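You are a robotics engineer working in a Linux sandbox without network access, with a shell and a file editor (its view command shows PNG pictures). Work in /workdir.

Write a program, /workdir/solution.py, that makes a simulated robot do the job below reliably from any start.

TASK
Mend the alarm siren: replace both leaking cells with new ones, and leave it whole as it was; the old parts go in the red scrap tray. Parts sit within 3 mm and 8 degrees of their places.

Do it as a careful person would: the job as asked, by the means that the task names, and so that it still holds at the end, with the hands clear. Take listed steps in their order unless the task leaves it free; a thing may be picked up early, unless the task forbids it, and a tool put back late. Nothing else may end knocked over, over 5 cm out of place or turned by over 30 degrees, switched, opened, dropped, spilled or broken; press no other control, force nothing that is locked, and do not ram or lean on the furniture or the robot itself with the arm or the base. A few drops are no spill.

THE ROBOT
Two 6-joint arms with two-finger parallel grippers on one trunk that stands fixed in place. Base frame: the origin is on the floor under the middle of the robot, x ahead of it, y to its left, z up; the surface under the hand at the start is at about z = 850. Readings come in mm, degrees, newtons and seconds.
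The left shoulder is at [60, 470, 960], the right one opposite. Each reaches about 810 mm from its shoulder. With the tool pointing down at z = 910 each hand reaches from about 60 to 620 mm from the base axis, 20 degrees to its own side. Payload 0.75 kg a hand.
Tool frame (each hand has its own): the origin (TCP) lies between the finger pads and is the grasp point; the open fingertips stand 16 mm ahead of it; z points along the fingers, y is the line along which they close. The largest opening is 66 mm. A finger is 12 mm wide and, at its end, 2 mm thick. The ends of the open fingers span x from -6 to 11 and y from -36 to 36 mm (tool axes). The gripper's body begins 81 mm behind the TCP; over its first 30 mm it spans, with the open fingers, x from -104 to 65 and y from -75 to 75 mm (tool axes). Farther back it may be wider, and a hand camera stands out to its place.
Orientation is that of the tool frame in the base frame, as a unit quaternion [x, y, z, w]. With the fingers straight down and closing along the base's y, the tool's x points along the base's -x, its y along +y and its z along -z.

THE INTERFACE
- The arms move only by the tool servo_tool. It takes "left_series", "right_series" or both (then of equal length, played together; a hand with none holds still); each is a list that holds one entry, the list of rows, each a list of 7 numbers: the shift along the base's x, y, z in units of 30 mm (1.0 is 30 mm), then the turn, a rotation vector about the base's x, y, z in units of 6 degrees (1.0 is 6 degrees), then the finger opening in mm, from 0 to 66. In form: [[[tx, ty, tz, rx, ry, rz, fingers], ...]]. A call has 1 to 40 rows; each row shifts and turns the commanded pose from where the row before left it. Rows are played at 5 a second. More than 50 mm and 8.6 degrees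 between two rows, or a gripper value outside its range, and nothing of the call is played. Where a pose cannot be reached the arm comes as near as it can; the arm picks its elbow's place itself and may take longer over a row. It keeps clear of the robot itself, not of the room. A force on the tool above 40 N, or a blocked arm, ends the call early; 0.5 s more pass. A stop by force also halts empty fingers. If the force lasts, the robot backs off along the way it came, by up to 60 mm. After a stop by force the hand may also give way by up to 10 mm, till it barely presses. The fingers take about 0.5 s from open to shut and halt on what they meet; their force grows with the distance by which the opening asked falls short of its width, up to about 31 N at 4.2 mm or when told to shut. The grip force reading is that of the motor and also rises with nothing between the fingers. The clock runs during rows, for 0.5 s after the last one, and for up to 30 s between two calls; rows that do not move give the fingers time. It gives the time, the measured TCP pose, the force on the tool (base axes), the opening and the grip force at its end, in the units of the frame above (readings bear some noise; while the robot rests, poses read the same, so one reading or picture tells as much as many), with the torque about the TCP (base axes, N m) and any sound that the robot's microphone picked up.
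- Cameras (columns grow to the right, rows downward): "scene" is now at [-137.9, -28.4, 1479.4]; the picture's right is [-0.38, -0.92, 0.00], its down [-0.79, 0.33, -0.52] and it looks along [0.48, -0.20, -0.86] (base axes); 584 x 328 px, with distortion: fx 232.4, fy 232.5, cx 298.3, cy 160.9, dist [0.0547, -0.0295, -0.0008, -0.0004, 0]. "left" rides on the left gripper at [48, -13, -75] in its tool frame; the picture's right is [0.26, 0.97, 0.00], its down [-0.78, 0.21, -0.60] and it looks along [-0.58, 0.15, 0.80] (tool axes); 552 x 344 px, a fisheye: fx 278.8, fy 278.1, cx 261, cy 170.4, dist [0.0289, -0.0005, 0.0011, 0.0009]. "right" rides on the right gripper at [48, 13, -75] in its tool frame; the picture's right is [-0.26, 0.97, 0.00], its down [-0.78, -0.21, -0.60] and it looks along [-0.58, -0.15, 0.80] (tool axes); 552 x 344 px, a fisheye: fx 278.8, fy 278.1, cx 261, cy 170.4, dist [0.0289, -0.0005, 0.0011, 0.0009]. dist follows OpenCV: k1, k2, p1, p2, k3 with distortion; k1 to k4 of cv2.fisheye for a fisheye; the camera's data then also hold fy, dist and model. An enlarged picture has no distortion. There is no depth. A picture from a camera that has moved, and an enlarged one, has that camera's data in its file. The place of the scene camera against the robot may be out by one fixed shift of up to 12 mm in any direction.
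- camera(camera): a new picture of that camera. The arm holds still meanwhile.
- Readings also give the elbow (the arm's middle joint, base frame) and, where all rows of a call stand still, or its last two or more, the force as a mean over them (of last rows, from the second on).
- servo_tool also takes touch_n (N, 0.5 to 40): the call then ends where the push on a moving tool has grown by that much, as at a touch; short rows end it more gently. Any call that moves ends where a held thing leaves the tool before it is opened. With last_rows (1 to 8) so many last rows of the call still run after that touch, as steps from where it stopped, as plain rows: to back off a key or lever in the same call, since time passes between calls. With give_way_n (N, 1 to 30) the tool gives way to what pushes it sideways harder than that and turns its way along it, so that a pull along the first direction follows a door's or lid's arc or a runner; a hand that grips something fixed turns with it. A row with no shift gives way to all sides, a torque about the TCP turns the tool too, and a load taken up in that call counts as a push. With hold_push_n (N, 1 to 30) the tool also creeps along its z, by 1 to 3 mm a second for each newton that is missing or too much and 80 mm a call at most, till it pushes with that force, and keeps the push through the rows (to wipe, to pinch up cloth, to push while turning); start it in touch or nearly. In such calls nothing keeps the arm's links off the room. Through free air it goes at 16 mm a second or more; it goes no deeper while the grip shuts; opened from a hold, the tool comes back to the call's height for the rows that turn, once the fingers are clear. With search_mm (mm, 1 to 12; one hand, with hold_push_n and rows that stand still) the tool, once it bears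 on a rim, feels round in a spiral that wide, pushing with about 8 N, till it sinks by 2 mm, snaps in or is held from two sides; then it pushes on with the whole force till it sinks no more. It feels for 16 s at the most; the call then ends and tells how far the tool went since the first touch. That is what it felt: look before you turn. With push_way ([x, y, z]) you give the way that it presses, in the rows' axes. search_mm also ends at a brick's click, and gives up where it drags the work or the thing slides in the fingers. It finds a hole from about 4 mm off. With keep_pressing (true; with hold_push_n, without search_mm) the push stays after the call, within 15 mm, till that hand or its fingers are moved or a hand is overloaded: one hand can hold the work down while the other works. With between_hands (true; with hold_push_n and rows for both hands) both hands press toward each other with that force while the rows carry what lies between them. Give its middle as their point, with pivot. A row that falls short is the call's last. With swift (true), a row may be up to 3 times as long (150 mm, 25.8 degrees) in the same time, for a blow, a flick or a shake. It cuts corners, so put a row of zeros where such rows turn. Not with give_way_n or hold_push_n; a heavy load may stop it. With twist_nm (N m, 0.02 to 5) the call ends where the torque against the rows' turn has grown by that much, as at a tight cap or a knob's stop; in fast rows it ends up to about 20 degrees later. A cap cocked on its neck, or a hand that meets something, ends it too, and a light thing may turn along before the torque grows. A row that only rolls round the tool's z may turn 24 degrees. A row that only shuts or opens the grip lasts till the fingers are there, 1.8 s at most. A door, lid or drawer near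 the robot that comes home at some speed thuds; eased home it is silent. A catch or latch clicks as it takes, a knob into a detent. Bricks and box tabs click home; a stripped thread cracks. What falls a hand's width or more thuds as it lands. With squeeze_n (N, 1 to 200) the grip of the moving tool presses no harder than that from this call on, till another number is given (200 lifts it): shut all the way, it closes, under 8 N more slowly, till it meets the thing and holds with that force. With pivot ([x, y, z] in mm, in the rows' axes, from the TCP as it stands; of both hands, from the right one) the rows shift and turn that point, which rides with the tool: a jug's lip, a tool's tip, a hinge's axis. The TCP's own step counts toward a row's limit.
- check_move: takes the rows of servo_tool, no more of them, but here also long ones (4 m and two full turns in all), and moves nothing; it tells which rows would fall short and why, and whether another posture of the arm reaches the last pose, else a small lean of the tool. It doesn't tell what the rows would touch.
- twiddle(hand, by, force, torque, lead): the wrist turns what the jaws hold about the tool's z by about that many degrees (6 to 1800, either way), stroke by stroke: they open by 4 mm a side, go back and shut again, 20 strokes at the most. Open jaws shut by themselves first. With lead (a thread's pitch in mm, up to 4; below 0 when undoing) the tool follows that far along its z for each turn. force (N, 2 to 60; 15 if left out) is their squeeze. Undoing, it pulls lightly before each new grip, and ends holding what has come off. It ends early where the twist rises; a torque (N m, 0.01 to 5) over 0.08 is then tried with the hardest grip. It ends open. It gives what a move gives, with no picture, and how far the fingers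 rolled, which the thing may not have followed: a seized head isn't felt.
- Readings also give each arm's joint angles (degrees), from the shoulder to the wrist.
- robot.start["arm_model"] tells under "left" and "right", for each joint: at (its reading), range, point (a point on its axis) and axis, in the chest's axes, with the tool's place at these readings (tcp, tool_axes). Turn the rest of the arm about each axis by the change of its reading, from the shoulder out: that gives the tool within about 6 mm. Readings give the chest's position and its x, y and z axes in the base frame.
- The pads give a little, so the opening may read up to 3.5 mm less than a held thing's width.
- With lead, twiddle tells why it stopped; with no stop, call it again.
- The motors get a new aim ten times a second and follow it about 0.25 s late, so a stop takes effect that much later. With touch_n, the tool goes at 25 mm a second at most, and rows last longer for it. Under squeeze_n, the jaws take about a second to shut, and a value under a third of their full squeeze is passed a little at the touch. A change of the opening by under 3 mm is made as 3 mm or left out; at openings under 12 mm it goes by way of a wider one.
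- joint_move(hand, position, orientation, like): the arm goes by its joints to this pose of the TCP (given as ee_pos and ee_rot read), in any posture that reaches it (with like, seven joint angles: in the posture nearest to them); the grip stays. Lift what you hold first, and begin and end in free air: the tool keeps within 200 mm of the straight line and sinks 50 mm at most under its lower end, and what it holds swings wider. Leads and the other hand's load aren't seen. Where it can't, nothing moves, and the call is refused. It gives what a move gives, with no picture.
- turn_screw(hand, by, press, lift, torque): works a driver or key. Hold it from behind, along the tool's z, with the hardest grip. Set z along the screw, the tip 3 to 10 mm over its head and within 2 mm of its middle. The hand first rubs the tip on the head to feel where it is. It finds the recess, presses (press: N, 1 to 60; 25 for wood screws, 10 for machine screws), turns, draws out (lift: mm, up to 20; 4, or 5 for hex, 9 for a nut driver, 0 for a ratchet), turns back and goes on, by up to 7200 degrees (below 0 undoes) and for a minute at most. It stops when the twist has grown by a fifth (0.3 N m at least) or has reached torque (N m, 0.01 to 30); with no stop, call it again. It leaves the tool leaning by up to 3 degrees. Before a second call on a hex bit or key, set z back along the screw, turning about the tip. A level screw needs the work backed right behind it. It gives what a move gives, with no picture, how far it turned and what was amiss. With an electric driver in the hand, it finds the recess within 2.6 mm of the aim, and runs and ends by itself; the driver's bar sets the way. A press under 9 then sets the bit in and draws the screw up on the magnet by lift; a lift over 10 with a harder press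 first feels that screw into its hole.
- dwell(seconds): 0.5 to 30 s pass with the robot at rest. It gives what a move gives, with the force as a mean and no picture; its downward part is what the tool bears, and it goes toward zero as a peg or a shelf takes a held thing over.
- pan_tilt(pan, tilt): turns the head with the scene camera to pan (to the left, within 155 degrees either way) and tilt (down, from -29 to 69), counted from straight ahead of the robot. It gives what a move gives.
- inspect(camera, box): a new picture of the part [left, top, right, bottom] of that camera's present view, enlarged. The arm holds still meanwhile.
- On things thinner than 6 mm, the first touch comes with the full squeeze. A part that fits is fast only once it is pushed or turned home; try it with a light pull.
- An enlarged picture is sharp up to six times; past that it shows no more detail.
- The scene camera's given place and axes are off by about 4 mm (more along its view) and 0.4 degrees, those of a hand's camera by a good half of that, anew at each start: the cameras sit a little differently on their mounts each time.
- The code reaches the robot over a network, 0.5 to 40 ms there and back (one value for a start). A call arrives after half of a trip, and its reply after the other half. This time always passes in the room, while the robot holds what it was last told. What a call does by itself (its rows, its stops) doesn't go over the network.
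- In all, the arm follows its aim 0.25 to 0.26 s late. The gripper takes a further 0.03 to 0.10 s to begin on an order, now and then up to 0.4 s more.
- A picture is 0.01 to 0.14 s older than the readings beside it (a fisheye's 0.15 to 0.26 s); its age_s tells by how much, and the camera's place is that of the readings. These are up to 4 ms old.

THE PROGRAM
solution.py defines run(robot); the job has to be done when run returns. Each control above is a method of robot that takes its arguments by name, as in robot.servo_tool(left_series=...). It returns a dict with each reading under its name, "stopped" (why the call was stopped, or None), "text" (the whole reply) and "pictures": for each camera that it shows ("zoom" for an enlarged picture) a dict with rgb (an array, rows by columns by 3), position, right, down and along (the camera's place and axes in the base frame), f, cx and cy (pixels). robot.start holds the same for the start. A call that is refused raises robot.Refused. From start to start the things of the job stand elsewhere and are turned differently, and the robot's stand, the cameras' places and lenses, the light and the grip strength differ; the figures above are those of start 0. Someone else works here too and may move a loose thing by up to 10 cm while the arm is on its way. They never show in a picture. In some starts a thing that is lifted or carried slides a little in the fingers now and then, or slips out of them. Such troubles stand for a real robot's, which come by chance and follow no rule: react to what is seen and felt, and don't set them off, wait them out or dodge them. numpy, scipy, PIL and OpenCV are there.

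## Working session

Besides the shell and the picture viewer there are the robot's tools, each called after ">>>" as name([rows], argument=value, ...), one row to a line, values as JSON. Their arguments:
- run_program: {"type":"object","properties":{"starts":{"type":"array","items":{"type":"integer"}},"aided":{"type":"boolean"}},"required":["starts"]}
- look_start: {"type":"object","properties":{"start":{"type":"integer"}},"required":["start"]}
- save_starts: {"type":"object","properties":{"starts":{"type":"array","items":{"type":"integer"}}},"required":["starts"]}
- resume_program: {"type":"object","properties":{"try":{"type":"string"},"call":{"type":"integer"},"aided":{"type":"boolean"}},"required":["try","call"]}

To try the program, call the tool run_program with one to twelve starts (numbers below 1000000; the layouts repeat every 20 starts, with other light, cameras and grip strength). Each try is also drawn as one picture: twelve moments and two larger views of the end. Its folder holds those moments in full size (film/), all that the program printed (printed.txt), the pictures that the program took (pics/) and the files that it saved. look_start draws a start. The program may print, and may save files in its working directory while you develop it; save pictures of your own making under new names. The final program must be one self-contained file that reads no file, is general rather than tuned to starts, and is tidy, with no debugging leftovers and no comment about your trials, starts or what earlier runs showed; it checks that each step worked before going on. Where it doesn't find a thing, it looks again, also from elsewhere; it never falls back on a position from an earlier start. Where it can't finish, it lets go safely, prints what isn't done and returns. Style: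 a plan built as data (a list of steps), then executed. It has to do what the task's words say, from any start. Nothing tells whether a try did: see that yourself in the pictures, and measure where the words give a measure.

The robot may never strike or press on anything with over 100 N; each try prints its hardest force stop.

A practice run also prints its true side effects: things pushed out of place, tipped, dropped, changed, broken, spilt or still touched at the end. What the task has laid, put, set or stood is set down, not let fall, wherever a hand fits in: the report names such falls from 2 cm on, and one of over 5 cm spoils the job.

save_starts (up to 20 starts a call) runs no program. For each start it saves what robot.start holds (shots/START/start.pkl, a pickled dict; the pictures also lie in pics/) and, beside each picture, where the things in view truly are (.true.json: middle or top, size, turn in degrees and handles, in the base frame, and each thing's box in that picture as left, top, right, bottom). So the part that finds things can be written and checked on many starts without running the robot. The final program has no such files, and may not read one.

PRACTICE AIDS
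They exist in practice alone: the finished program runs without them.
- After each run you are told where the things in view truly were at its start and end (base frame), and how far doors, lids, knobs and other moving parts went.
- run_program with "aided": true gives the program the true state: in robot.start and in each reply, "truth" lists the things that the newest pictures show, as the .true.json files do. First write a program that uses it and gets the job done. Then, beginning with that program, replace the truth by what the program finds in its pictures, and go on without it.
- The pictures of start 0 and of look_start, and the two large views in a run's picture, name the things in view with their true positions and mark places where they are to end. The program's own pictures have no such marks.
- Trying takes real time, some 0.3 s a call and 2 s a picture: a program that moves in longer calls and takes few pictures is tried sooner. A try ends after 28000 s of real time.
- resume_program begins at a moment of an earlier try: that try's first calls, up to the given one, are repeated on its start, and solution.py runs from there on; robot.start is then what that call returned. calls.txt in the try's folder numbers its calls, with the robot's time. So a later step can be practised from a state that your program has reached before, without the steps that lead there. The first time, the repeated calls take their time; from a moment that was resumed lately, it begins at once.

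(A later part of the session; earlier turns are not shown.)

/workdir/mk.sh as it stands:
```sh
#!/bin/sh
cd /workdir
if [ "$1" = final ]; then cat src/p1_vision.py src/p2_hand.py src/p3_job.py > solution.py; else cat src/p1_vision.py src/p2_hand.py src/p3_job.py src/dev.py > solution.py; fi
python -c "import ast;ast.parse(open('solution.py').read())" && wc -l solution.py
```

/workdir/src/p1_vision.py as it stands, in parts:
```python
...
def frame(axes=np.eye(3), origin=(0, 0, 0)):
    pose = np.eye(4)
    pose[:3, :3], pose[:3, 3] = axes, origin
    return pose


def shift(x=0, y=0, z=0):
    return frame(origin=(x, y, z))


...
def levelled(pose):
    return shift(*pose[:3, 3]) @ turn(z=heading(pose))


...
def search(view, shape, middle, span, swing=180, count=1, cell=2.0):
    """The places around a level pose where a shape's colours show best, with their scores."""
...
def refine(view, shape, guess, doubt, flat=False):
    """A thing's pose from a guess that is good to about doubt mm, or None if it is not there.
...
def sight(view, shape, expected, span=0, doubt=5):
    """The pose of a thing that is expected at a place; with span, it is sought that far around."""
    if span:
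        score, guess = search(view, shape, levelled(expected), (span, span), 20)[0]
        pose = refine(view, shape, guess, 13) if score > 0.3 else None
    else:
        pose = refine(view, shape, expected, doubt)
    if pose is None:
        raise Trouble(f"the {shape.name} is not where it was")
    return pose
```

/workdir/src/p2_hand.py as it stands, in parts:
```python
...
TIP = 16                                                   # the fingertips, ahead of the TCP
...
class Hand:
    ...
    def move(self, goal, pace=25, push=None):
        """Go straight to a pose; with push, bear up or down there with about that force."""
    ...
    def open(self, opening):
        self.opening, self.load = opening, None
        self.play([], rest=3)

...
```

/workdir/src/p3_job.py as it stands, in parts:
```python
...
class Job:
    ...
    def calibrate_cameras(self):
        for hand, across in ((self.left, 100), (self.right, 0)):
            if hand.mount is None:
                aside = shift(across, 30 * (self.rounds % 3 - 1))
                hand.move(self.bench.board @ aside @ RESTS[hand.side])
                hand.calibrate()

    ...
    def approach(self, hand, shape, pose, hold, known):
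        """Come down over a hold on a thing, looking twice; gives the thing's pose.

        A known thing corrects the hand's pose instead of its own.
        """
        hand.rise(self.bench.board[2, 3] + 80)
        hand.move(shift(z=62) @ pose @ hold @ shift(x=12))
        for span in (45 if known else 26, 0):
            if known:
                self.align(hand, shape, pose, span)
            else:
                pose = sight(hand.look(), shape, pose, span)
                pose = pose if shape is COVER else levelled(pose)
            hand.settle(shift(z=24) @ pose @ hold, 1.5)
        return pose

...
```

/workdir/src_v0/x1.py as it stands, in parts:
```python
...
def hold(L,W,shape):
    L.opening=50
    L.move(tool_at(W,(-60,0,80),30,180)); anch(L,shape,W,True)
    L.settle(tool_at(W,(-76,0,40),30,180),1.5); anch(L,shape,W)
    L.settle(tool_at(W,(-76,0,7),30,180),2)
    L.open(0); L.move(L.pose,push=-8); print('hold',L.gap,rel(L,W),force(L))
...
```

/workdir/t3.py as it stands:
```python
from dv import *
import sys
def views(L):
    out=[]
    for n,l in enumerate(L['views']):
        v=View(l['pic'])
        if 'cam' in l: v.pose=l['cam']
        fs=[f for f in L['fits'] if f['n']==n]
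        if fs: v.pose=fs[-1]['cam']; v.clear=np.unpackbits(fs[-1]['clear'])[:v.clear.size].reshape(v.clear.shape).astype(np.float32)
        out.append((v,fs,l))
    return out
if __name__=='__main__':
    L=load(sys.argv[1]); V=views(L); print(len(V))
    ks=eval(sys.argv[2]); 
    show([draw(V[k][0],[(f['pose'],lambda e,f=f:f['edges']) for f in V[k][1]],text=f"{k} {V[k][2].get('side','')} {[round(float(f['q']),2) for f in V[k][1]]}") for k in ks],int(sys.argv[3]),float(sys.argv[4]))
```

```bash
cd /workdir && head -30 runs/013_start0/dbg.txt | cut -c1-220; python t3.py 013 '[0,1,2,3,4,5,6,7,8,9]' 4 0.7
```

```text
   3.6 v0       mv l tips [-134.8  -61.1  276. ] miss [ 1.8  1.   0.2 -0.1  0.1 -0.1] push None F [-3.8  7.  -5.4] gap 66.0
   5.6 v0       mv l tips [-265.8   -0.2  276. ] miss [-1.2 -0.4 -0.4 -0.1 -0.6  0.1] push None F [ 4.3 -4.3  3.8] gap 66.0
   7.3 v0       mv r tips [207.6   2.5 276. ] miss [-0.1  0.  -4.  -0.1 -0.1  0. ] push None F [-3.6 -3.1 -3.7] gap 66.0
   8.4 v0       mv r tips [175.7  -0.3 276. ] miss [ 0.1  0.6 -0.5 -0.  -0.2  0.1] push None F [-3.7 -3.5 -4.2] gap 66.0
  12.1 v0       mv r tips [170.   0. 240.] miss [ 0.2 -0.   4.5 -0.  -1.3 -0.2] push None F [3.4 2.7 2.1] gap 66.0
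  15.8 v0       mv l tips [-260.   -0.  240.] miss [-1.5 -3.5 -0.2  0.2  1.7  0. ] push None F [ 4.4 -2.8  2.6] gap 66.0
  15.8 v1    bench [332.0, -33.8, 852.8] open False siren None cover [-10, -7, 0] tray [-196, 10, -180] old [] new [[125, -32, -1], [125, 24, -2]]
  15.8 v1   ## Step: calibrate the hand cameras
  17.9 v1       mv l tips [-160.   -0.  240.] miss [-2.   1.2 -5.5 -0.6  1.   0.2] push None F [-3.6  4.  -3. ] gap 66.0
  20.5 v3     mount left [46.3, -14.6, -78.0, -36.6, 0.0, 75.2] [np.float64(0.94), np.float64(0.89)]
  21.7 v3       mv r tips [170.   0. 240.] miss [-0.2  1.   1.6  0.3 -0.2 -0.2] push None F [4.4 2.6 2.3] gap 66.0
  24.1 v5     mount right [46.2, 13.7, -72.4, -36.6, 0.0, 104.9] [np.float64(0.92), np.float64(0.98)]
  25.7 v5       mv l tips [-260.   -0.  240.] miss [ 1.8 -0.7  6.9  0.9 -0.5  0. ] push None F [ 3.5 -2.6  2.5] gap 40.0
  25.7 v6    bench [332.0, -33.9, 852.7] open False siren [-10, -7, 0] cover [-10, -7, 0] tray [-196, 10, -180] old [] new [[125, -32, -1], [125, 24, -2]]
  25.7 v6   ## Step: take the cover off
  29.0 v6       mv l tips [-76.  -7.  85.] miss [-8.2 -0.1 -7.9 -0.2  1.5  0.9] push None F [-3.3  3.7 -0.4] gap 50.0
  29.0 v7    sight FAILED cover (45,) 0.87
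  29.0 v7   ## Trouble: the cover is not where it was
  31.4 v7       mv l tips [-260.    0.  240.] miss [ 3.2  1.9  5.4  0.2 -1.7 -1.5] push None F [-0.3 -0.  -2.5] gap 50.0
  31.4 v8    bench [332.0, -33.9, 852.8] open False siren [-10, -7, 0] cover [-10, -7, 0] tray [-196, 10, -180] old [] new [[125, -32, -2], [125, 24, -2]]
  31.4 v8   ## Step: take the cover off
  34.7 v8       mv l tips [-76.  -7.  85.] miss [-3.8 -3.3 -5.  -0.3  1.5  0.4] push None F [-3.1  4.3 -0.5] gap 50.0
  34.7 v9    sight FAILED cover (45,) 0.87
  34.7 v9   ## Trouble: the cover is not where it was
  37.1 v9       mv l tips [-260.    0.  240.] miss [ 6.6  1.   4.2  0.6 -1.6 -1.4] push None F [-0.4 -0.3 -2.9] gap 50.0
  37.1 v10   bench [332.0, -33.9, 852.7] open False siren [-10, -7, 0] cover [-10, -7, 0] tray [-196, 10, -180] old [] new [[125, -32, -1], [125, 24, -2]]
  37.1 v10  ## Step: take the cover off
  40.4 v10      mv l tips [-76.  -7.  85.] miss [-4.7 -1.6 -5.5 -0.   1.3  0.6] push None F [-3.3  4.4 -0.4] gap 50.0
  40.4 v11   sight FAILED cover (45,) 0.87
  40.4 v11  ## Trouble: the cover is not where it was
35
```

View /tmp/m.png

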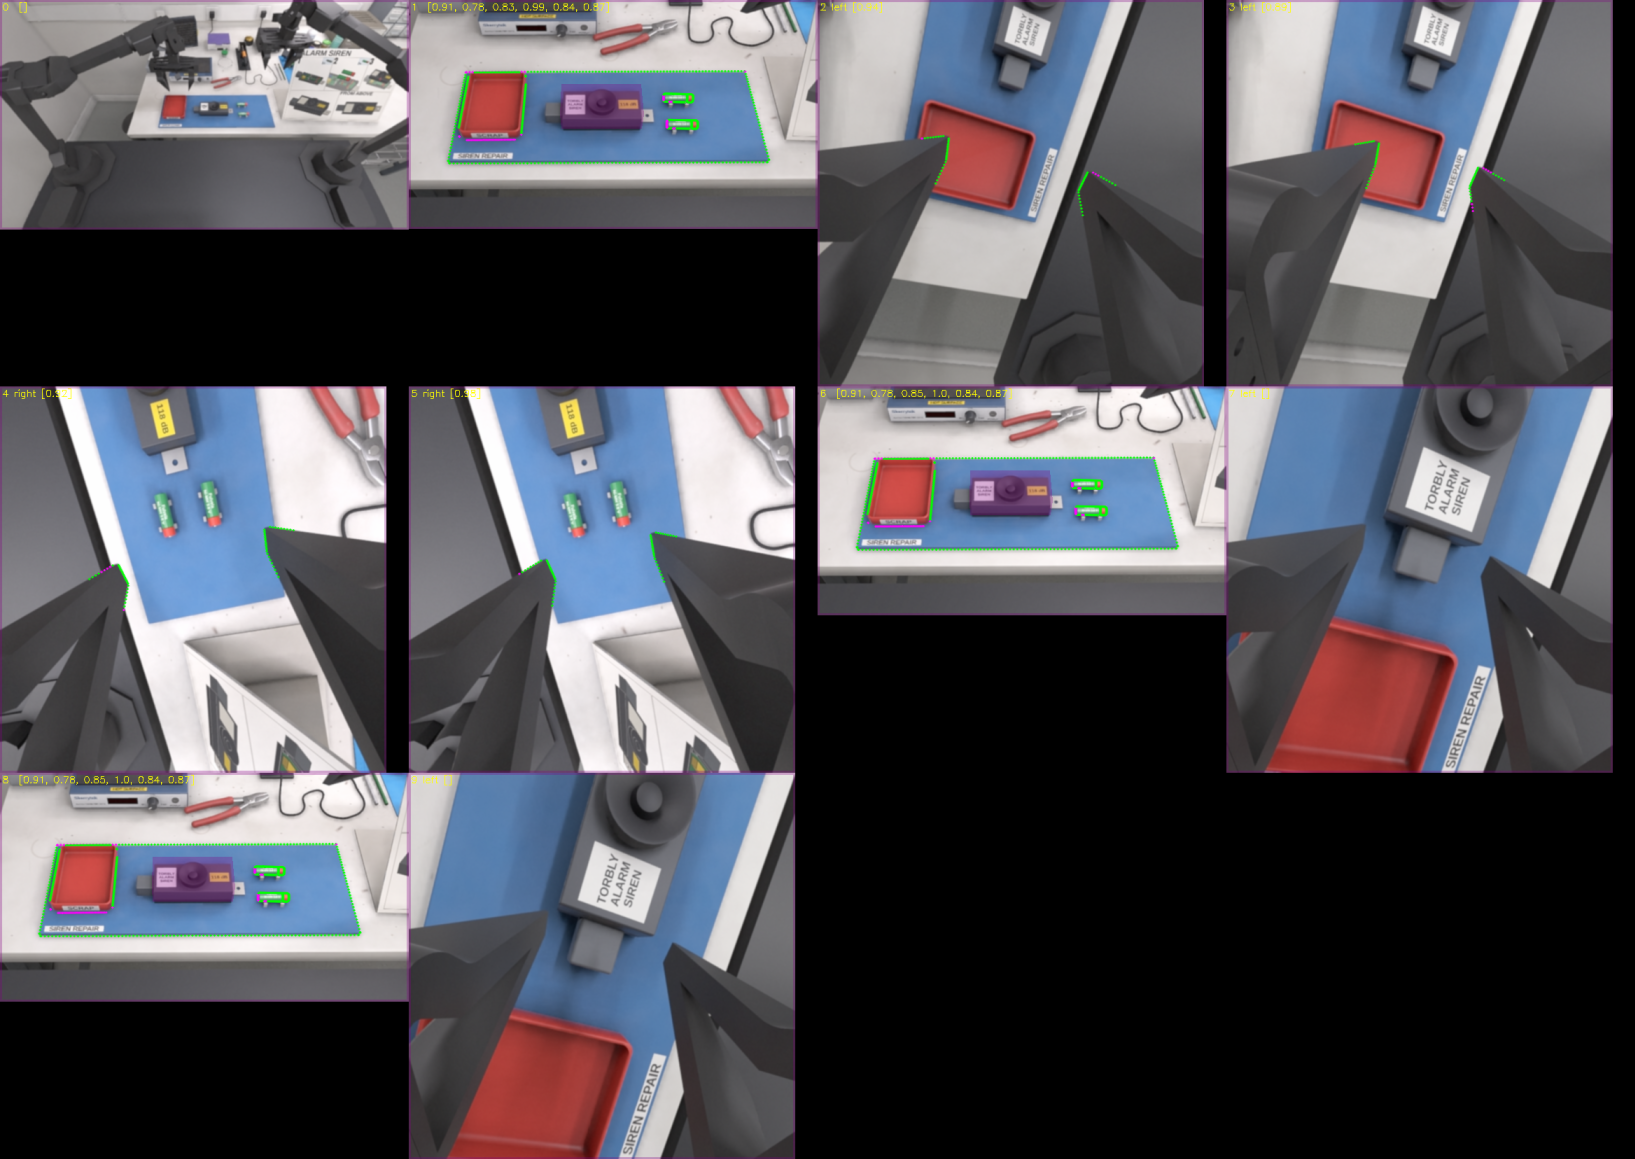

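```bash
cd /workdir && python - <<'E'
p=open('src/p3_job.py').read()
p=p.replace('''        hand.move(shift(z=62) @ pose @ hold @ shift(x=12))
''','''        hand.move(shift(z=76) @ pose @ frame(hold[:3, :3]) @ shift(12, 0, -TIP))
''')
p=p.replace("aside = shift(across, 30 * (self.rounds % 3 - 1))","aside = shift(across, 30 * (self.rounds % 3))")
open('src/p3_job.py','w').write(p)
p=open('src/p1_vision.py').read()
p=p.replace('''        score, guess = search(view, shape, levelled(expected), (span, span), 20)[0]
        pose = refine(view, shape, guess, 13) if score > 0.3 else None
    else:
        pose = refine(view, shape, expected, doubt)
''','''        expected, doubt = search(view, shape, levelled(expected), (span, span), 20)[0][1], 13
    pose = refine(view, shape, expected, doubt)
''')
open('src/p1_vision.py','w').write(p)
E
./mk.sh
```

```text
1161 solution.py
```

>>> run_program(starts=[0])

```text
start 0: the program ran to its end; ended at 583 s after 480 calls; force stops 0; side effects: none; picture: runs/014_start0/film.png
truly, at the start (base frame, mm): new green cell middle [292.0, -165.0, 870.0], turned -90.0 degrees; new green cell middle [348.0, -165.0, 870.0], turned -90.0 degrees; siren cover middle [317.0, -30.0, 887.0], turned -90.0 degrees; red scrap tray top [337.0, 155.0, 862.0], turned -90.0 degrees; red scrap tray middle [337.0, 155.0, 869.0], turned -90.0 degrees; alarm siren base middle [317.0, -27.0, 870.0], turned -90.0 degrees; narrow blue kit board middle [325.0, -40.0, 858.0], turned -90.0 degrees; preheater dial middle [511.0, 44.0, 874.0], turned to 0.0 degrees (shut 0.0, open 240.0); preheater power key middle [520.0, 0.0, 876.0], slid to -0.0 (shut 0.0, open 2.0); pliers middle [513.0, -109.0, 858.0], turned -70.0 degrees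; iron cord middle [576.0, -304.0, 856.0]; siren leaflet middle [359.0, -551.0, 983.0], turned -92.0 degrees; board preheater middle [600.0, 90.0, 875.0], turned -90.0 degrees; flux brush middle [598.0, -402.0, 854.0], turned 2.0 degrees; lacquer brush middle [598.0, -422.0, 854.0], turned 2.0 degrees; soldering iron middle [701.0, -215.0, 891.0], turned -90.0 degrees
truly, at the end (base frame, mm): new green cell middle [292.0, -165.0, 870.0], turned -90.0 degrees; new green cell middle [348.0, -165.0, 870.0], turned -90.0 degrees; siren cover middle [389.0, -17.0, 875.0], turned -90.0 degrees; leaking cell middle [305.0, -48.0, 875.0], turned -90.0 degrees; leaking cell middle [267.0, -47.0, 865.0], turned 91.0 degrees; red scrap tray top [337.0, 155.0, 862.0], turned -90.0 degrees; red scrap tray middle [337.0, 155.0, 869.0], turned -90.0 degrees; narrow blue kit board middle [325.0, -40.0, 858.0], turned -90.0 degrees; alarm siren base middle [319.0, -27.0, 870.0], turned -90.0 degrees; pliers middle [513.0, -109.0, 858.0], turned -70.0 degrees; preheater dial middle [511.0, 44.0, 874.0], turned to 0.0 degrees (shut 0.0, open 240.0); iron cord middle [576.0, -304.0, 856.0]; preheater power key middle [520.0, 0.0, 876.0], slid to -0.0 (shut 0.0, open 2.0); siren leaflet middle [359.0, -551.0, 983.0], turned -92.0 degrees; board preheater middle [600.0, 90.0, 875.0], turned -90.0 degrees; soldering iron middle [701.0, -215.0, 891.0], turned -90.0 degrees
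truly, parts that move: preheater dial turns from 0 (shut) to 240 (open) degrees: 0 at the start, 0 to 0 on the way, 0 at the end; preheater power key slides from 0 (shut) to 2 (open) mm: -0 at the start, -0 to -0 on the way, -0 at the end
16 Step: calibrate the hand cameras
29 Step: take the cover off
79 Step: scrap the first leaking cell
131 Step: scrap the first leaking cell
155 Trouble: the leaking cell is not where it was
172 Step: scrap the first leaking cell
196 Trouble: the leaking cell is not where it was
211 Step: scrap the first leaking cell
236 Trouble: the leaking cell is not where it was
251 Step: scrap the first leaking cell
275 Trouble: the leaking cell is not where it was
288 Step: scrap the first leaking cell
308 Trouble: the leaking cell is not where it was
323 Step: scrap the first leaking cell
344 Trouble: the leaking cell is not where it was
360 Step: scrap the first leaking cell
384 Trouble: the leaking cell is not where it was
397 Step: scrap the first leaking cell
418 Trouble: the leaking cell is not where it was
434 Step: scrap the first leaking cell
457 Trouble: the leaking cell is not where it was
473 Step: scrap the first leaking cell
498 Trouble: the leaking cell is not where it was
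510 Step: scrap the first leaking cell
532 Trouble: the leaking cell is not where it was
546 Step: scrap the first leaking cell
568 Trouble: the leaking cell is not where it was
583 Not done: scrap the first leaking cell; scrap the second leaking cell; fit the rear new cell; fit the front new cell; put the cover on
```

```bash
cd /workdir && sed -n 17,175p runs/014_start0/dbg.txt | cut -c1-170 | sed 's/  */ /g'; python t3.py 014 'range(9,27)' 6 0.5
```

```text
 32.5 v7 mv l tips [ 0.1 -7. 82. ] miss [-4.3 -3.3 -6.5 -0.4 1.3 0.6] push None F [-3. 5.1 -1.1] gap 50.0
 32.5 v8 sight cover (45,) 1.0 [8.0, -5.4, 2.2, 4.1, 1.1, -3.7]
 32.5 v8 error left [10.92 9.82 -2.7 -0.95 4.14 3.77]
 34.3 v8 mv l tips [-86.3 -7. 41. ] miss [-2.7 1.7 1.8 0.7 -0. 0.7] push None F [ 2.9 -4.8 -1.3] gap 50.0
 35.4 v8 mv l tips [-86.3 -7. 41. ] miss [-0.9 -0.6 -1.6 -0.1 0.3 0. ] push None F [-2.8 4. 0.2] gap 50.0
 35.4 v9 sight cover (0,) 1.0 [-1.2, -0.8, 0.1, 0.3, 0.1, -0.5]
 35.4 v9 error left [11.33 8.67 -2.91 -1.04 4.44 4.26]
 36.7 v9 mv l tips [-86.3 -7. 7. ] miss [ 0.3 0.3 0.7 0.3 0. -0.4] push None F [ 0.2 -0.9 1.9] gap 50.0
 38.0 v9 shut left 27.5 31.1
 39.1 v9 mv l tips [-86.5 -6.8 7. ] miss [-0. -0.1 -0.1 -0.1 -0.1 0.1] push -8 F [ 1. -1.5 12.6] gap 27.5
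 42.3 v9 mv r tips [-21.6 -7. 80.1] miss [ 1.7 3.4 -4.5 -0.7 -1.1 -0.4] push None F [-2.8 -5.1 -0.6] gap 66.0
 42.3 v10 sight cover (45,) 1.0 [18.3, -7.2, 5.5, -2.0, -1.7, -1.6]
 42.3 v10 error right [ 3.53 16.13 -4.56 1.64 -2. 1.62]
 43.6 v10 mv r tips [-15.3 -7. 41. ] miss [ 1.6 -0.3 2.3 0.3 0.5 -0.5] push None F [ 3.4 5.6 -0.3] gap 66.0
 44.7 v10 mv r tips [-15.3 -7. 41. ] miss [ 0.2 0.1 3.3 0.1 0.2 -0.2] push None F [-3.9 -4.2 -0.6] gap 66.0
 45.8 v10 mv r tips [-15.3 -7. 41. ] miss [-1.2 1. 1. -0.2 -0.1 -0.1] push None F [-3.8 -4.7 -0.6] gap 66.0
 46.9 v10 mv r tips [-15.3 -7. 41. ] miss [-2.7 0.1 2.2 0.1 0.2 -0. ] push None F [ 3.2 4.4 -0.7] gap 66.0
 48.0 v10 mv r tips [-15.3 -7. 41. ] miss [-2.4 -0.1 2. 0.1 0. 0. ] push None F [ 3.2 5.1 -0.5] gap 66.0
 49.1 v10 mv r tips [-15.3 -7. 41. ] miss [-0.6 -0.4 0.9 0. -0. -0.1] push None F [ 3.2 5.5 -0.3] gap 66.0
 49.1 v11 sight cover (0,) 0.99 [-0.2, -1.1, -0.1, 0.1, -0.0, -0.0]
 49.1 v11 error right [ 4.69 15.88 -4.42 1.67 -1.91 1.65]
 50.3 v11 mv r tips [-15.3 -7. 31. ] miss [ 1.3 -0. 0.8 0. -0.1 -0.1] push None F [0.6 1. 1.5] gap 66.0
 51.4 v11 mv r tips [-15.3 -7. 31. ] miss [ 0.4 0.7 -0.1 0.1 0.1 0.1] push None F [-0.9 -1.4 0.4] gap 66.0
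 52.5 v11 mv r tips [-15.3 -7. 26. ] miss [0.5 1. 0.8 0.3 0.1 0. ] push None F [0.8 0.7 2.1] gap 66.0
 53.6 v11 mv r tips [-15.3 -7. 21. ] miss [ 0.5 0.7 0.3 0. -0.1 -0.1] push None F [0.9 0.5 1.7] gap 66.0
 54.7 v11 mv r tips [-15.3 -7. 17. ] miss [-0.1 0.9 0.3 0.1 0.2 -0.4] push None F [0.6 0.8 2. ] gap 66.0
 56.0 v11 shut right 57.1 30.8
 57.1 v11 ! heard: pop
 57.1 v11 mv r tips [-16. -6.9 18.3] miss [-0.6 0.4 2.7 0.2 0.1 0.1] push 4 F [-0.4 -2.1 -5.2] gap 57.1
 58.6 v11 mv r tips [-16.6 -6.4 45.3] miss [ 0.3 -0.8 -4.1 -0.2 -0.6 0. ] push None F [ 0.5 -0.4 -3.9] gap 57.1
 59.7 v11 mv l tips [-86.5 -7. 6.9] miss [-0.3 0.1 0.1 0. 0.1 0.2] push 0 F [-1.2 1. 3.5] gap 27.5
 63.0 v11 mv l tips [-87.2 -6.2 66.1] miss [-0.7 1.1 -1.6 -0.1 0.3 0.3] push None F [-0.1 0.3 -3. ] gap 38.4
 65.3 v11 mv l tips [-260. 0. 240.] miss [ 5.2 -2.2 8.4 0.2 -1.9 -2.2] push None F [-0.3 -0.1 -2.3] gap 38.4
 65.3 v12 sight cover () 1.0 [-0.6, -0.1, -0.1, -0.3, -0.1, 0.1]
 66.4 v12 mv r tips [-16.2 -7.3 45.3] miss [-0.3 -0.6 0.5 -0. -0.1 0.3] push None F [ 0.1 -0.6 -3.5] gap 57.1
 67.7 v12 mv r tips [-22.7 28.1 45.6] miss [ 0.9 -0.8 -1.3 -0.2 0.2 0.2] push None F [-4.2 -4.3 -1.5] gap 57.1
 69.0 v12 mv r tips [-29. 64.1 45.4] miss [-1.4 -0.4 -1.4 0. 0. 0.4] push None F [-5. -5.1 -1.5] gap 57.1
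 70.1 v12 mv r tips [-29. 64.1 19.4] miss [-0.2 0.4 -0.6 0.4 0.2 -0. ] push None F [0.6 0.8 1. ] gap 57.1
 71.8 v12 mv r tips [-29. 64.1 4.4] miss [-0.1 -0.1 1.1 0.1 0.1 0.2] push -2 F [0.3 0.2 4.8] gap 57.1
 73.0 v12 mv r tips [-29.2 64. 5.5] miss [ 0.2 -0.3 0.1 -0.3 -0.3 -0. ] push 0 F [-3.2 -4.2 0.7] gap 57.1
 76.6 v12 mv r tips [-28.7 63.4 65. ] miss [-1.3 1. 1.5 -0.1 -0. 0.2] push None F [-0.3 -0.1 -2.4] gap 66.0
 79.1 v12 mv r tips [170. 0. 240.] miss [-3.3 -1.1 8. 1.4 1.5 0.6] push None F [2.2 1.8 1.4] gap 66.0
 79.1 v13 bench [332.0, -33.7, 852.8] open True siren [-10, -7, 0] cover [-24, 64, 0] tray [-196, 10, -180] old [[8, 7, 0], [8, -21, 0]] new [[125, 24, -2], [125, -32,
 79.1 v13 ## Step: scrap the first leaking cell
 83.2 v13 mv l tips [ 0.2 -6.9 82. ] miss [ -3.4 -1.3 -10.2 -0.4 1.4 0.2] push None F [-3.1 5.7 -0.4] gap 49.5
 83.2 v14 sight open siren (45,) 0.97 [1.5, 0.8, -1.4, 0.0, -1.0, 0.7]
 83.2 v14 error left [10.63 8.74 -1.46 -0.06 4.44 3.61]
 85.0 v14 mv l tips [-86.2 -6.6 41. ] miss [-1.4 4.2 3.2 1. 0.1 0.8] push None F [ 3.1 -4.8 -0.7] gap 49.5
 86.1 v14 mv l tips [-86.2 -6.6 41. ] miss [-1.2 -0.4 -1.8 0. -0. -0.2] push None F [ 0.7 -0.7 1.7] gap 49.5
 87.2 v14 mv l tips [-86.2 -6.6 41. ] miss [-1.2 -1.6 -2.3 -0.3 0.1 -0.1] push None F [-1.1 2.5 0.5] gap 49.5
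 88.3 v14 mv l tips [-86.2 -6.6 41. ] miss [-0.7 -1.6 -1.1 -0.2 0.2 -0.3] push None F [-3. 4.2 -0.2] gap 49.5
 89.4 v14 mv l tips [-86.2 -6.6 41. ] miss [-0.8 0.1 -1. -0.1 0.2 0. ] push None F [-3.2 3. -0.2] gap 49.5
 89.4 v15 sight open siren (0,) 0.84 [-1.1, -1.2, -1.8, -0.8, 0.4, -0.6]
 89.4 v15 error left [10.16 8.07 -0.27 -0.54 3.68 4.22]
 90.8 v15 mv l tips [-86.2 -6.6 7. ] miss [ 0.7 -1.1 0. 0.2 -0. 0.5] push None F [-0. -1.3 1.7] gap 49.5
 92.1 v15 shut left 27.5 30.8
 93.2 v15 mv l tips [-85.7 -7.5 6.9] miss [-0. -0.1 -0. -0.1 0.1 0.1] push -8 F [-1.3 0. 11. ] gap 27.5
 96.3 v15 mv r tips [-21.5 -6.8 80.1] miss [ 5.8 -1.7 -7.9 -0.9 -1.6 -0.2] push None F [-2.9 -4.9 -0.6] gap 24.0
 96.3 v16 sight open siren (45,) 0.95 [-0.0, 1.0, -1.0, 0.1, -0.3, -0.1]
 96.3 v16 error right [ 3.92 15.44 -3.45 1.93 -1.77 1.7 ]
 97.7 v16 mv r tips [ 7.8 7.1 37.5] miss [-0.4 -0.8 1.9 -0. 0.1 -0.7] push None F [ 3.6 5. -0.4] gap 24.0
 97.7 v17 sight open siren (0,) 0.87 [-0.4, -1.5, -0.4, -0.7, 0.2, 0.0]
 97.7 v17 error right [ 4.71 15.23 -2.77 1.71 -2.51 1.69]
 98.8 v17 mv r tips [ 7.8 7.1 27.5] miss [-1.8 -0.7 1. 0.4 0.3 0. ] push None F [0.3 1.1 1.7] gap 24.0
 99.9 v17 mv r tips [ 7.8 7.1 27.5] miss [-0.3 -0.3 -0.2 -0.1 -0.3 0.1] push None F [-3.7 -3.9 0. ] gap 24.0
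 101.0 v17 mv r tips [ 7.8 7.1 22.5] miss [ 0. 1.2 0.4 0.1 0.2 -0.1] push None F [0.3 1.4 1.7] gap 24.0
 102.1 v17 mv r tips [ 7.8 7.1 17.5] miss [ 1. 1.5 -1.1 0.3 0.2 -0.1] push None F [0.6 0.6 1.8] gap 24.0
 103.2 v17 mv r tips [ 7.8 7.1 13.5] miss [ 0.6 1.2 0.9 -0. -0.1 -0. ] push None F [-3.6 -5.9 3.2] gap 23.8
 104.5 v17 shut right 12.9 31.1
 105.7 v17 mv r tips [ 8.2 7.4 15.3] miss [-0. -0.3 -0.5 -0.3 -0. -0. ] push 4 F [-0.8 -2.4 -6.6] gap 12.9
 106.8 v17 mv r tips [ 8.2 7.4 15.3] miss [ 0.2 -0.3 -0.5 -0.3 -0. 0.1] push 6 F [ 2.1 2.3 -6.8] gap 12.9
 107.9 v17 mv r tips [ 8.2 7.4 15.3] miss [ 0.2 -0.4 -0.2 -0.3 -0. 0.1] push 8 F [ 2.3 1.7 -8.1] gap 12.9
 109.0 v17 mv r tips [ 8.2 7.4 15.3] miss [ 0.2 -0. 2.3 -0.1 0.2 0.2] push 10 F [ 3.1 1.8 -7.6] gap 12.9
 110.5 v17 ! heard: pop
 110.5 v17 mv r tips [ 8.3 7.3 44.3] miss [-0.4 -0.9 -4.8 -0.1 -0.3 0.5] push None F [ 0.1 -0.7 -3.4] gap 12.9
 111.6 v17 mv l tips [-85.7 -7.6 6.9] miss [-0.1 0.4 0. -0. 0. 0.2] push 0 F [ 0.2 -0.7 4.6] gap 27.5
 114.8 v17 mv l tips [-86.9 -7.3 66.1] miss [-1.1 -1.4 -1.7 -0.5 0.2 -0.8] push None F [ 0. 0.2 -3.1] gap 38.4
 117.1 v17 mv l tips [-260. 0. 240.] miss [ 5.3 -2.5 2.3 0.3 -1.1 -1.3] push None F [-0.2 -0.3 -2.4] gap 38.4
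 117.1 v18 sight leaking cell () 0.85 [-0.3, 0.3, 0.7, -0.0, -0.0, 0.6]
 118.3 v18 mv r tips [ 8. 6.3 43.7] miss [-0.3 -1.6 -0.6 -0.4 -0.1 0.2] push None F [-0.5 -0.4 -2.9] gap 12.9
 119.6 v18 mv r tips [-13.8 -32.7 43.4] miss [-0.1 -0.1 1.9 -0.4 -0.3 0.3] push None F [ 3.7 5.3 -1.2] gap 12.9
 120.9 v18 mv r tips [-35.4 -70.1 43.7] miss [ 0.6 1. 0.1 -0. -0.2 0.3] push None F [ 3.3 5.3 -1. ] gap 12.9
 122.2 v18 mv r tips [-35.4 -70.1 17.7] miss [ 0.2 -1. -0.9 -0.3 0. -0.3] push None F [0.6 1. 1.4] gap 12.9
 123.9 v18 mv r tips [-35.4 -70.1 2.7] miss [ 1.3 -1.2 1.6 -0.2 -0.2 -0.4] push -2 F [ 0.4 -1.4 8.2] gap 12.9
 125.0 v18 mv r tips [-34. -71.3 4.2] miss [-0.2 0.1 0. 0.2 0. 0. ] push 0 F [-0.1 -0.8 6. ] gap 12.9
 128.8 v18 mv r tips [-33.5 -71.8 64.9] miss [ 1.3 -2.5 -0.8 -0. -0.2 -0.2] push None F [-0.2 -0.3 -2.8] gap 24.0
 131.3 v18 mv r tips [170. 0. 240.] miss [-6.2 -1.8 7.8 0.9 1. 1.1] push None F [-0.6 0.3 -2. ] gap 24.0
 131.3 v19 bench [332.1, -33.7, 852.8] open True siren [-10, -6, 0] cover [-24, 64, 0] tray [-196, 10, -180] old [[8, -20, 0], [-36, -76, -2]] new [[125, 24, -2], [125,
 131.3 v19 ## Step: scrap the first leaking cell
 135.2 v19 mv l tips [-24.7 -76.4 91.1] miss [-4.8 3.6 -3. -0.2 1.1 -0.4] push None F [-2.1 5.6 -0.9] gap 23.5
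 135.2 v20 sight leaking cell (26,) 0.96 [2.3, 4.5, -3.0, 0.0, 2.6, 1.1]
 136.7 v20 mv l tips [-33.5 -71.5 28.5] miss [0.4 0.7 2.4 0.2 0. 0.3] push None F [-0.3 -1.1 2.1] gap 23.5
 136.7 v21 sight leaking cell (0,) 0.95 [-0.2, -2.2, 0.3, -0.0, 0.7, -0.1]
 137.9 v21 mv l tips [-33.7 -73.7 28.8] miss [-0.5 -0.3 -1.4 -0. 0.3 0.1] push None F [ 1. -1.1 1.5] gap 23.5
 139.0 v21 mv l tips [-33.7 -73.7 18.8] miss [ 0.2 0.5 1.6 0.3 -0.1 0.5] push None F [-0.1 -1.3 2.2] gap 23.5
 140.1 v21 mv l tips [-33.7 -73.7 18.8] miss [-0.2 0.3 -0.1 0.1 -0.1 0.2] push None F [-0.3 -1. 1.9] gap 23.5
 141.2 v21 mv l tips [-33.7 -73.7 13.8] miss [-0.4 -0.1 0.2 -0.1 0. 0. ] push None F [ 0.1 -1.1 1.8] gap 23.5
 142.3 v21 mv l tips [-33.7 -73.7 8.8] miss [-0.1 -0. -0.3 -0. 0.1 0.2] push None F [ 0. -1.5 1.9] gap 23.5
 143.4 v21 mv l tips [-33.7 -73.7 4.8] miss [ 0.1 0.3 0.5 -0.1 0. 0.2] push None F [-0. -0.2 5.1] gap 23.5
 144.7 v21 shut left 13.1 30.9
 146.4 v21 mv l tips [-33.4 -72.5 43.8] miss [-1.1 -0.9 -3.5 -0.2 0.4 -0.2] push None F [-0.3 0.2 -3. ] gap 13.1
 146.4 v22 sight leaking cell () 0.88 [-0.1, 1.0, 1.0, -0.0, 0.9, -0.4]
 149.2 v22 mv l tips [-87.5 -58.7 41.1] miss [ 1.6 -1.7 -0.5 -0.2 -2.2 0.2] push None F [-3.8 5. -0.4] gap 13.1
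 151.9 v22 mv l tips [-143.1 -39.3 42. ] miss [-0.1 -0.8 1.2 -1.6 -0.6 0. ] push None F [ 1.4 -1.2 -1.3] gap 13.1
 154.6 v22 mv l tips [-196.2 -15.2 42.9] miss [ 2.4 4.7 2.4 -1. 0.2 0.3] push None F [ 3.8 -5.4 -1. ] gap 13.1
 154.6 v23 sight FAILED leaking cell () 0.25
 154.6 v23 ## Trouble: the leaking cell is not where it was
 156.0 v24 mv l tips [-152.1 -35.5 44.1] miss [-1. -1.5 -1.7 0. -0. 0.1] push None F [-2.6 5.4 -0.7] gap 13.1
 157.3 v24 mv l tips [-110.4 -60.2 42.9] miss [-0.6 -0.3 -0.3 0.2 -0.2 -0.2] push None F [-2.7 6.5 -0.6] gap 13.1
 158.6 v24 mv l tips [-110.4 -60.2 16.9] miss [-0.1 2. -0.6 0.1 -0. 0.1] push None F [ 0.2 -0.2 1.3] gap 13.1
 159.7 v24 mv l tips [-110.4 -60.2 16.9] miss [-0.5 -0. 0.5 -0.2 0.4 0.2] push None F [-0.1 0.9 -1.6] gap 13.1
 161.4 v24 mv l tips [-110.4 -60.2 1.9] miss [-0.6 -1. 3.5 -0.3 0.4 0.2] push -2 F [-0.7 2.1 6.7] gap 13.1
 162.5 v24 mv l tips [-111.1 -61.4 5.4] miss [ 0.2 0.1 0. 0.2 0.1 -0.2] push 0 F [-0.4 0.6 4.8] gap 13.1
 165.7 v24 mv l tips [-110.9 -58.1 65.1] miss [-0. -1.5 -1.1 -0.4 0.4 0.4] push None F [ 0.1 0.2 -2.7] gap 24.1
 171.8 v24 mv l tips [-260. -0. 240.] miss [-1.6 2.1 6.1 2.2 1.6 1. ] push None F [ 3.8 -2.7 3. ] gap 24.1
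 171.8 v25 bench [332.1, -33.7, 852.8] open True siren [-10, -6, 0] cover [-24, 64, 0] tray [-196, 10, -180] old [[8, -20, 0], [-120, -68, -177]] new [[125, 24, -3], [1
 171.8 v25 ## Step: scrap the first leaking cell
 175.3 v25 mv l tips [-108.9 -66.9 91.1] miss [-5.1 -1.4 -3.1 -0.3 1.3 0.1] push None F [-1.7 3.5 -0.6] gap 24.1
 175.3 v26 sight leaking cell (26,) 1.0 [-1.6, -5.3, -1.5, 0.1, -1.5, -2.3]
 176.8 v26 mv l tips [-118.8 -62.2 30. ] miss [-1.8 1.5 0.2 0.4 0.2 0.8] push None F [ 0.1 -1.1 1.6] gap 24.1
 177.9 v26 mv l tips [-118.8 -62.2 30. ] miss [-1.9 -0.5 -2. -0.5 0.2 0. ] push None F [-2.4 2.7 0.1] gap 24.1
 179.0 v26 mv l tips [-118.8 -62.2 30. ] miss [-0.1 1.2 1.1 0.1 -0.4 0.2] push None F [ 1. -1.5 -2.2] gap 24.1
 179.0 v27 sight leaking cell (0,) 1.0 [0.2, 2.2, -0.7, 0.0, -0.6, -0.2]
 180.2 v27 mv l tips [-119. -64.3 29.3] miss [-1.1 0.3 -1.4 -0.3 0. 0.1] push None F [0.8 0.2 1.6] gap 24.1
 181.3 v27 mv l tips [-119. -64.3 19.3] miss [-0.5 1.1 0.4 0.2 0. 0.2] push None F [ 1. -0.6 1.6] gap 24.1
 182.4 v27 mv l tips [-119. -64.3 19.3] miss [ 0.1 -0.9 -1.2 0.1 0.2 -0.2] push None F [0. 0.2 1.8] gap 24.1
 183.5 v27 mv l tips [-119. -64.3 19.3] miss [ 1.2 -0.3 0.3 0.2 -0.1 -0.2] push None F [-0.4 0.4 -2.5] gap 24.1
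 184.6 v27 mv l tips [-119. -64.3 19.3] miss [ 0.8 0.5 1.5 0.1 -0.4 0.2] push None F [ 1.4 -3.7 -1.6] gap 24.1
 185.7 v27 mv l tips [-119. -64.3 19.3] miss [-0.4 1.3 -1. 0.5 0. -0.3] push None F [-0.2 -0.2 1.4] gap 24.1
 186.8 v27 mv l tips [-119. -64.3 19.3] miss [ 0.1 -1.6 -1.6 0. 0.3 -0.1] push None F [-1.7 3.5 -0.1] gap 24.1
 187.9 v27 mv l tips [-119. -64.3 14.3] miss [ 0.8 -1.2 -0.7 -0.1 -0.1 0.2] push None F [-0.1 -0.7 1.5] gap 24.1
 189.0 v27 mv l tips [-119. -64.3 9.3] miss [-1.6 0.3 -0.6 -0.1 -0.2 0.4] push None F [ 0.1 -1. 2. ] gap 24.1
 190.1 v27 mv l tips [-119. -64.3 5.3] miss [ 0.8 -0.3 1.5 0.5 -0.2 0. ] push None F [-0.8 2.4 1. ] gap 24.1
 191.4 v27 shut left 13.1 30.9
 193.1 v27 mv l tips [-118.4 -64.9 44.9] miss [ 0.1 -0. 0.9 -0.5 0.4 0.2] push None F [-0.2 0.5 -3.2] gap 13.1
 193.1 v28 sight leaking cell () 0.97 [-0.4, 0.7, 0.5, 0.0, -1.4, -0.6]
 194.5 v28 mv l tips [-157. -39.9 45.1] miss [ 0.3 1.3 0.5 0.4 -0.7 0.4] push None F [ 3. -4.3 -0.7] gap 13.1
 195.8 v28 mv l tips [-195.6 -14.8 44.4] miss [ 1.6 0.9 2. 0.8 -0.3 0.2] push None F [ 3.1 -4.1 -0.8] gap 13.1
 195.8 v29 sight FAILED leaking cell () 0.18
 195.8 v29 ## Trouble: the leaking cell is not where it was
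 197.2 v30 mv l tips [-149.2 -29. 45.8] miss [ 0.1 0.5 -2.6 -0.1 0. -0.1] push None F [-2.3 4. -0.5] gap 13.1
 198.5 v30 mv l tips [-104.4 -44.4 45.1] miss [ 0.9 1.3 -1.1 -0.2 0.2 -0.1] push None F [-2.5 4.6 -0.7] gap 13.1
 199.8 v30 mv l tips [-59.7 -59.8 44.4] miss [-1.4 -3. -3.2 -0.5 0.4 -0.2] push None F [-2.4 4.7 -0.3] gap 13.1
 200.9 v30 mv l tips [-59.7 -59.8 18.4] miss [ 1.2 2.3 0.6 0.1 -0.4 0.1] push None F [-0.3 -0.6 1.3] gap 13.1
 202.0 v30 mv l tips [-59.7 -59.8 18.4] miss [-1. 1.3 -0.4 -0.2 0.2 0.1] push None F [ 2.1 -3.5 -1.5] gap 13.1
 203.8 v30 mv l tips [-59.7 -59.8 3.4] miss [-1.8 1.1 3.1 -0.1 0.2 0.4] push -2 F [0.1 1.1 6.8] gap 13.1
 204.9 v30 mv l tips [-61.6 -58.7 6.5] miss [ 0.2 -0. 0.1 0.2 0. -0.1] push 0 F [0.2 1.5 5.6] gap 13.1
 208.1 v30 mv l tips [-60.4 -59.3 65.1] miss [ 0.4 -1.7 1.6 0.1 0.2 -0.3] push None F [-0.1 0.6 -2.6] gap 24.1
 210.6 v30 mv l tips [-260. -0. 240.] miss [ 4.9 2.2 6.1 0.8 -1.5 -1. ] push None F [-0.5 -0.2 -2.5] gap 24.1
 210.6 v31 bench [332.1, -33.7, 852.8] open True siren [-10, -6, 0] cover [-24, 64, 0] tray [-196, 10, -180] old [[8, -20, 0], [-64, -61, -179]] new [[126, 24, -3], [12
 210.6 v31 ## Step: scrap the first leaking cell
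 214.3 v31 mv l tips [-52.9 -60.5 91.1] miss [-5.4 -1.2 -5.3 -0.4 1.2 -0. ] push None F [-2.3 5.1 -1. ] gap 24.1
 214.3 v32 sight leaking cell (26,) 1.0 [-2.4, -4.8, -1.9, 0.0, -1.3, 0.5]
 215.8 v32 mv l tips [-61.8 -55.9 29.6] miss [-0. -0.6 -1.1 0. 0.3 0.6] push None F [ 0.4 -0.6 1.9] gap 24.1
 215.8 v33 sight leaking cell (0,) 0.99 [0.5, 2.3, -1.1, 0.0, -0.5, -0.1]
 217.0 v33 mv l tips [-62.3 -58.2 28.5] miss [-1.1 1.3 0.7 0.2 0.2 0.5] push None F [ 2.4 -5.5 -0.8] gap 24.1
 218.1 v33 mv l tips [-62.3 -58.2 28.5] miss [-1.7 0.6 -0.7 -0.1 0.2 0.3] push None F [ 0.1 -1.2 1.2] gap 24.1
 219.2 v33 mv l tips [-62.3 -58.2 28.5] miss [-0.6 0.1 -0.2 -0.1 -0. 0. ] push None F [-0.4 1.1 0.8] gap 24.1
 220.3 v33 mv l tips [-62.3 -58.2 18.5] miss [-3.1 -0.4 0.2 0.2 -0. -0.1] push None F [ 0.4 -1.1 2.1] gap 24.1
92
```

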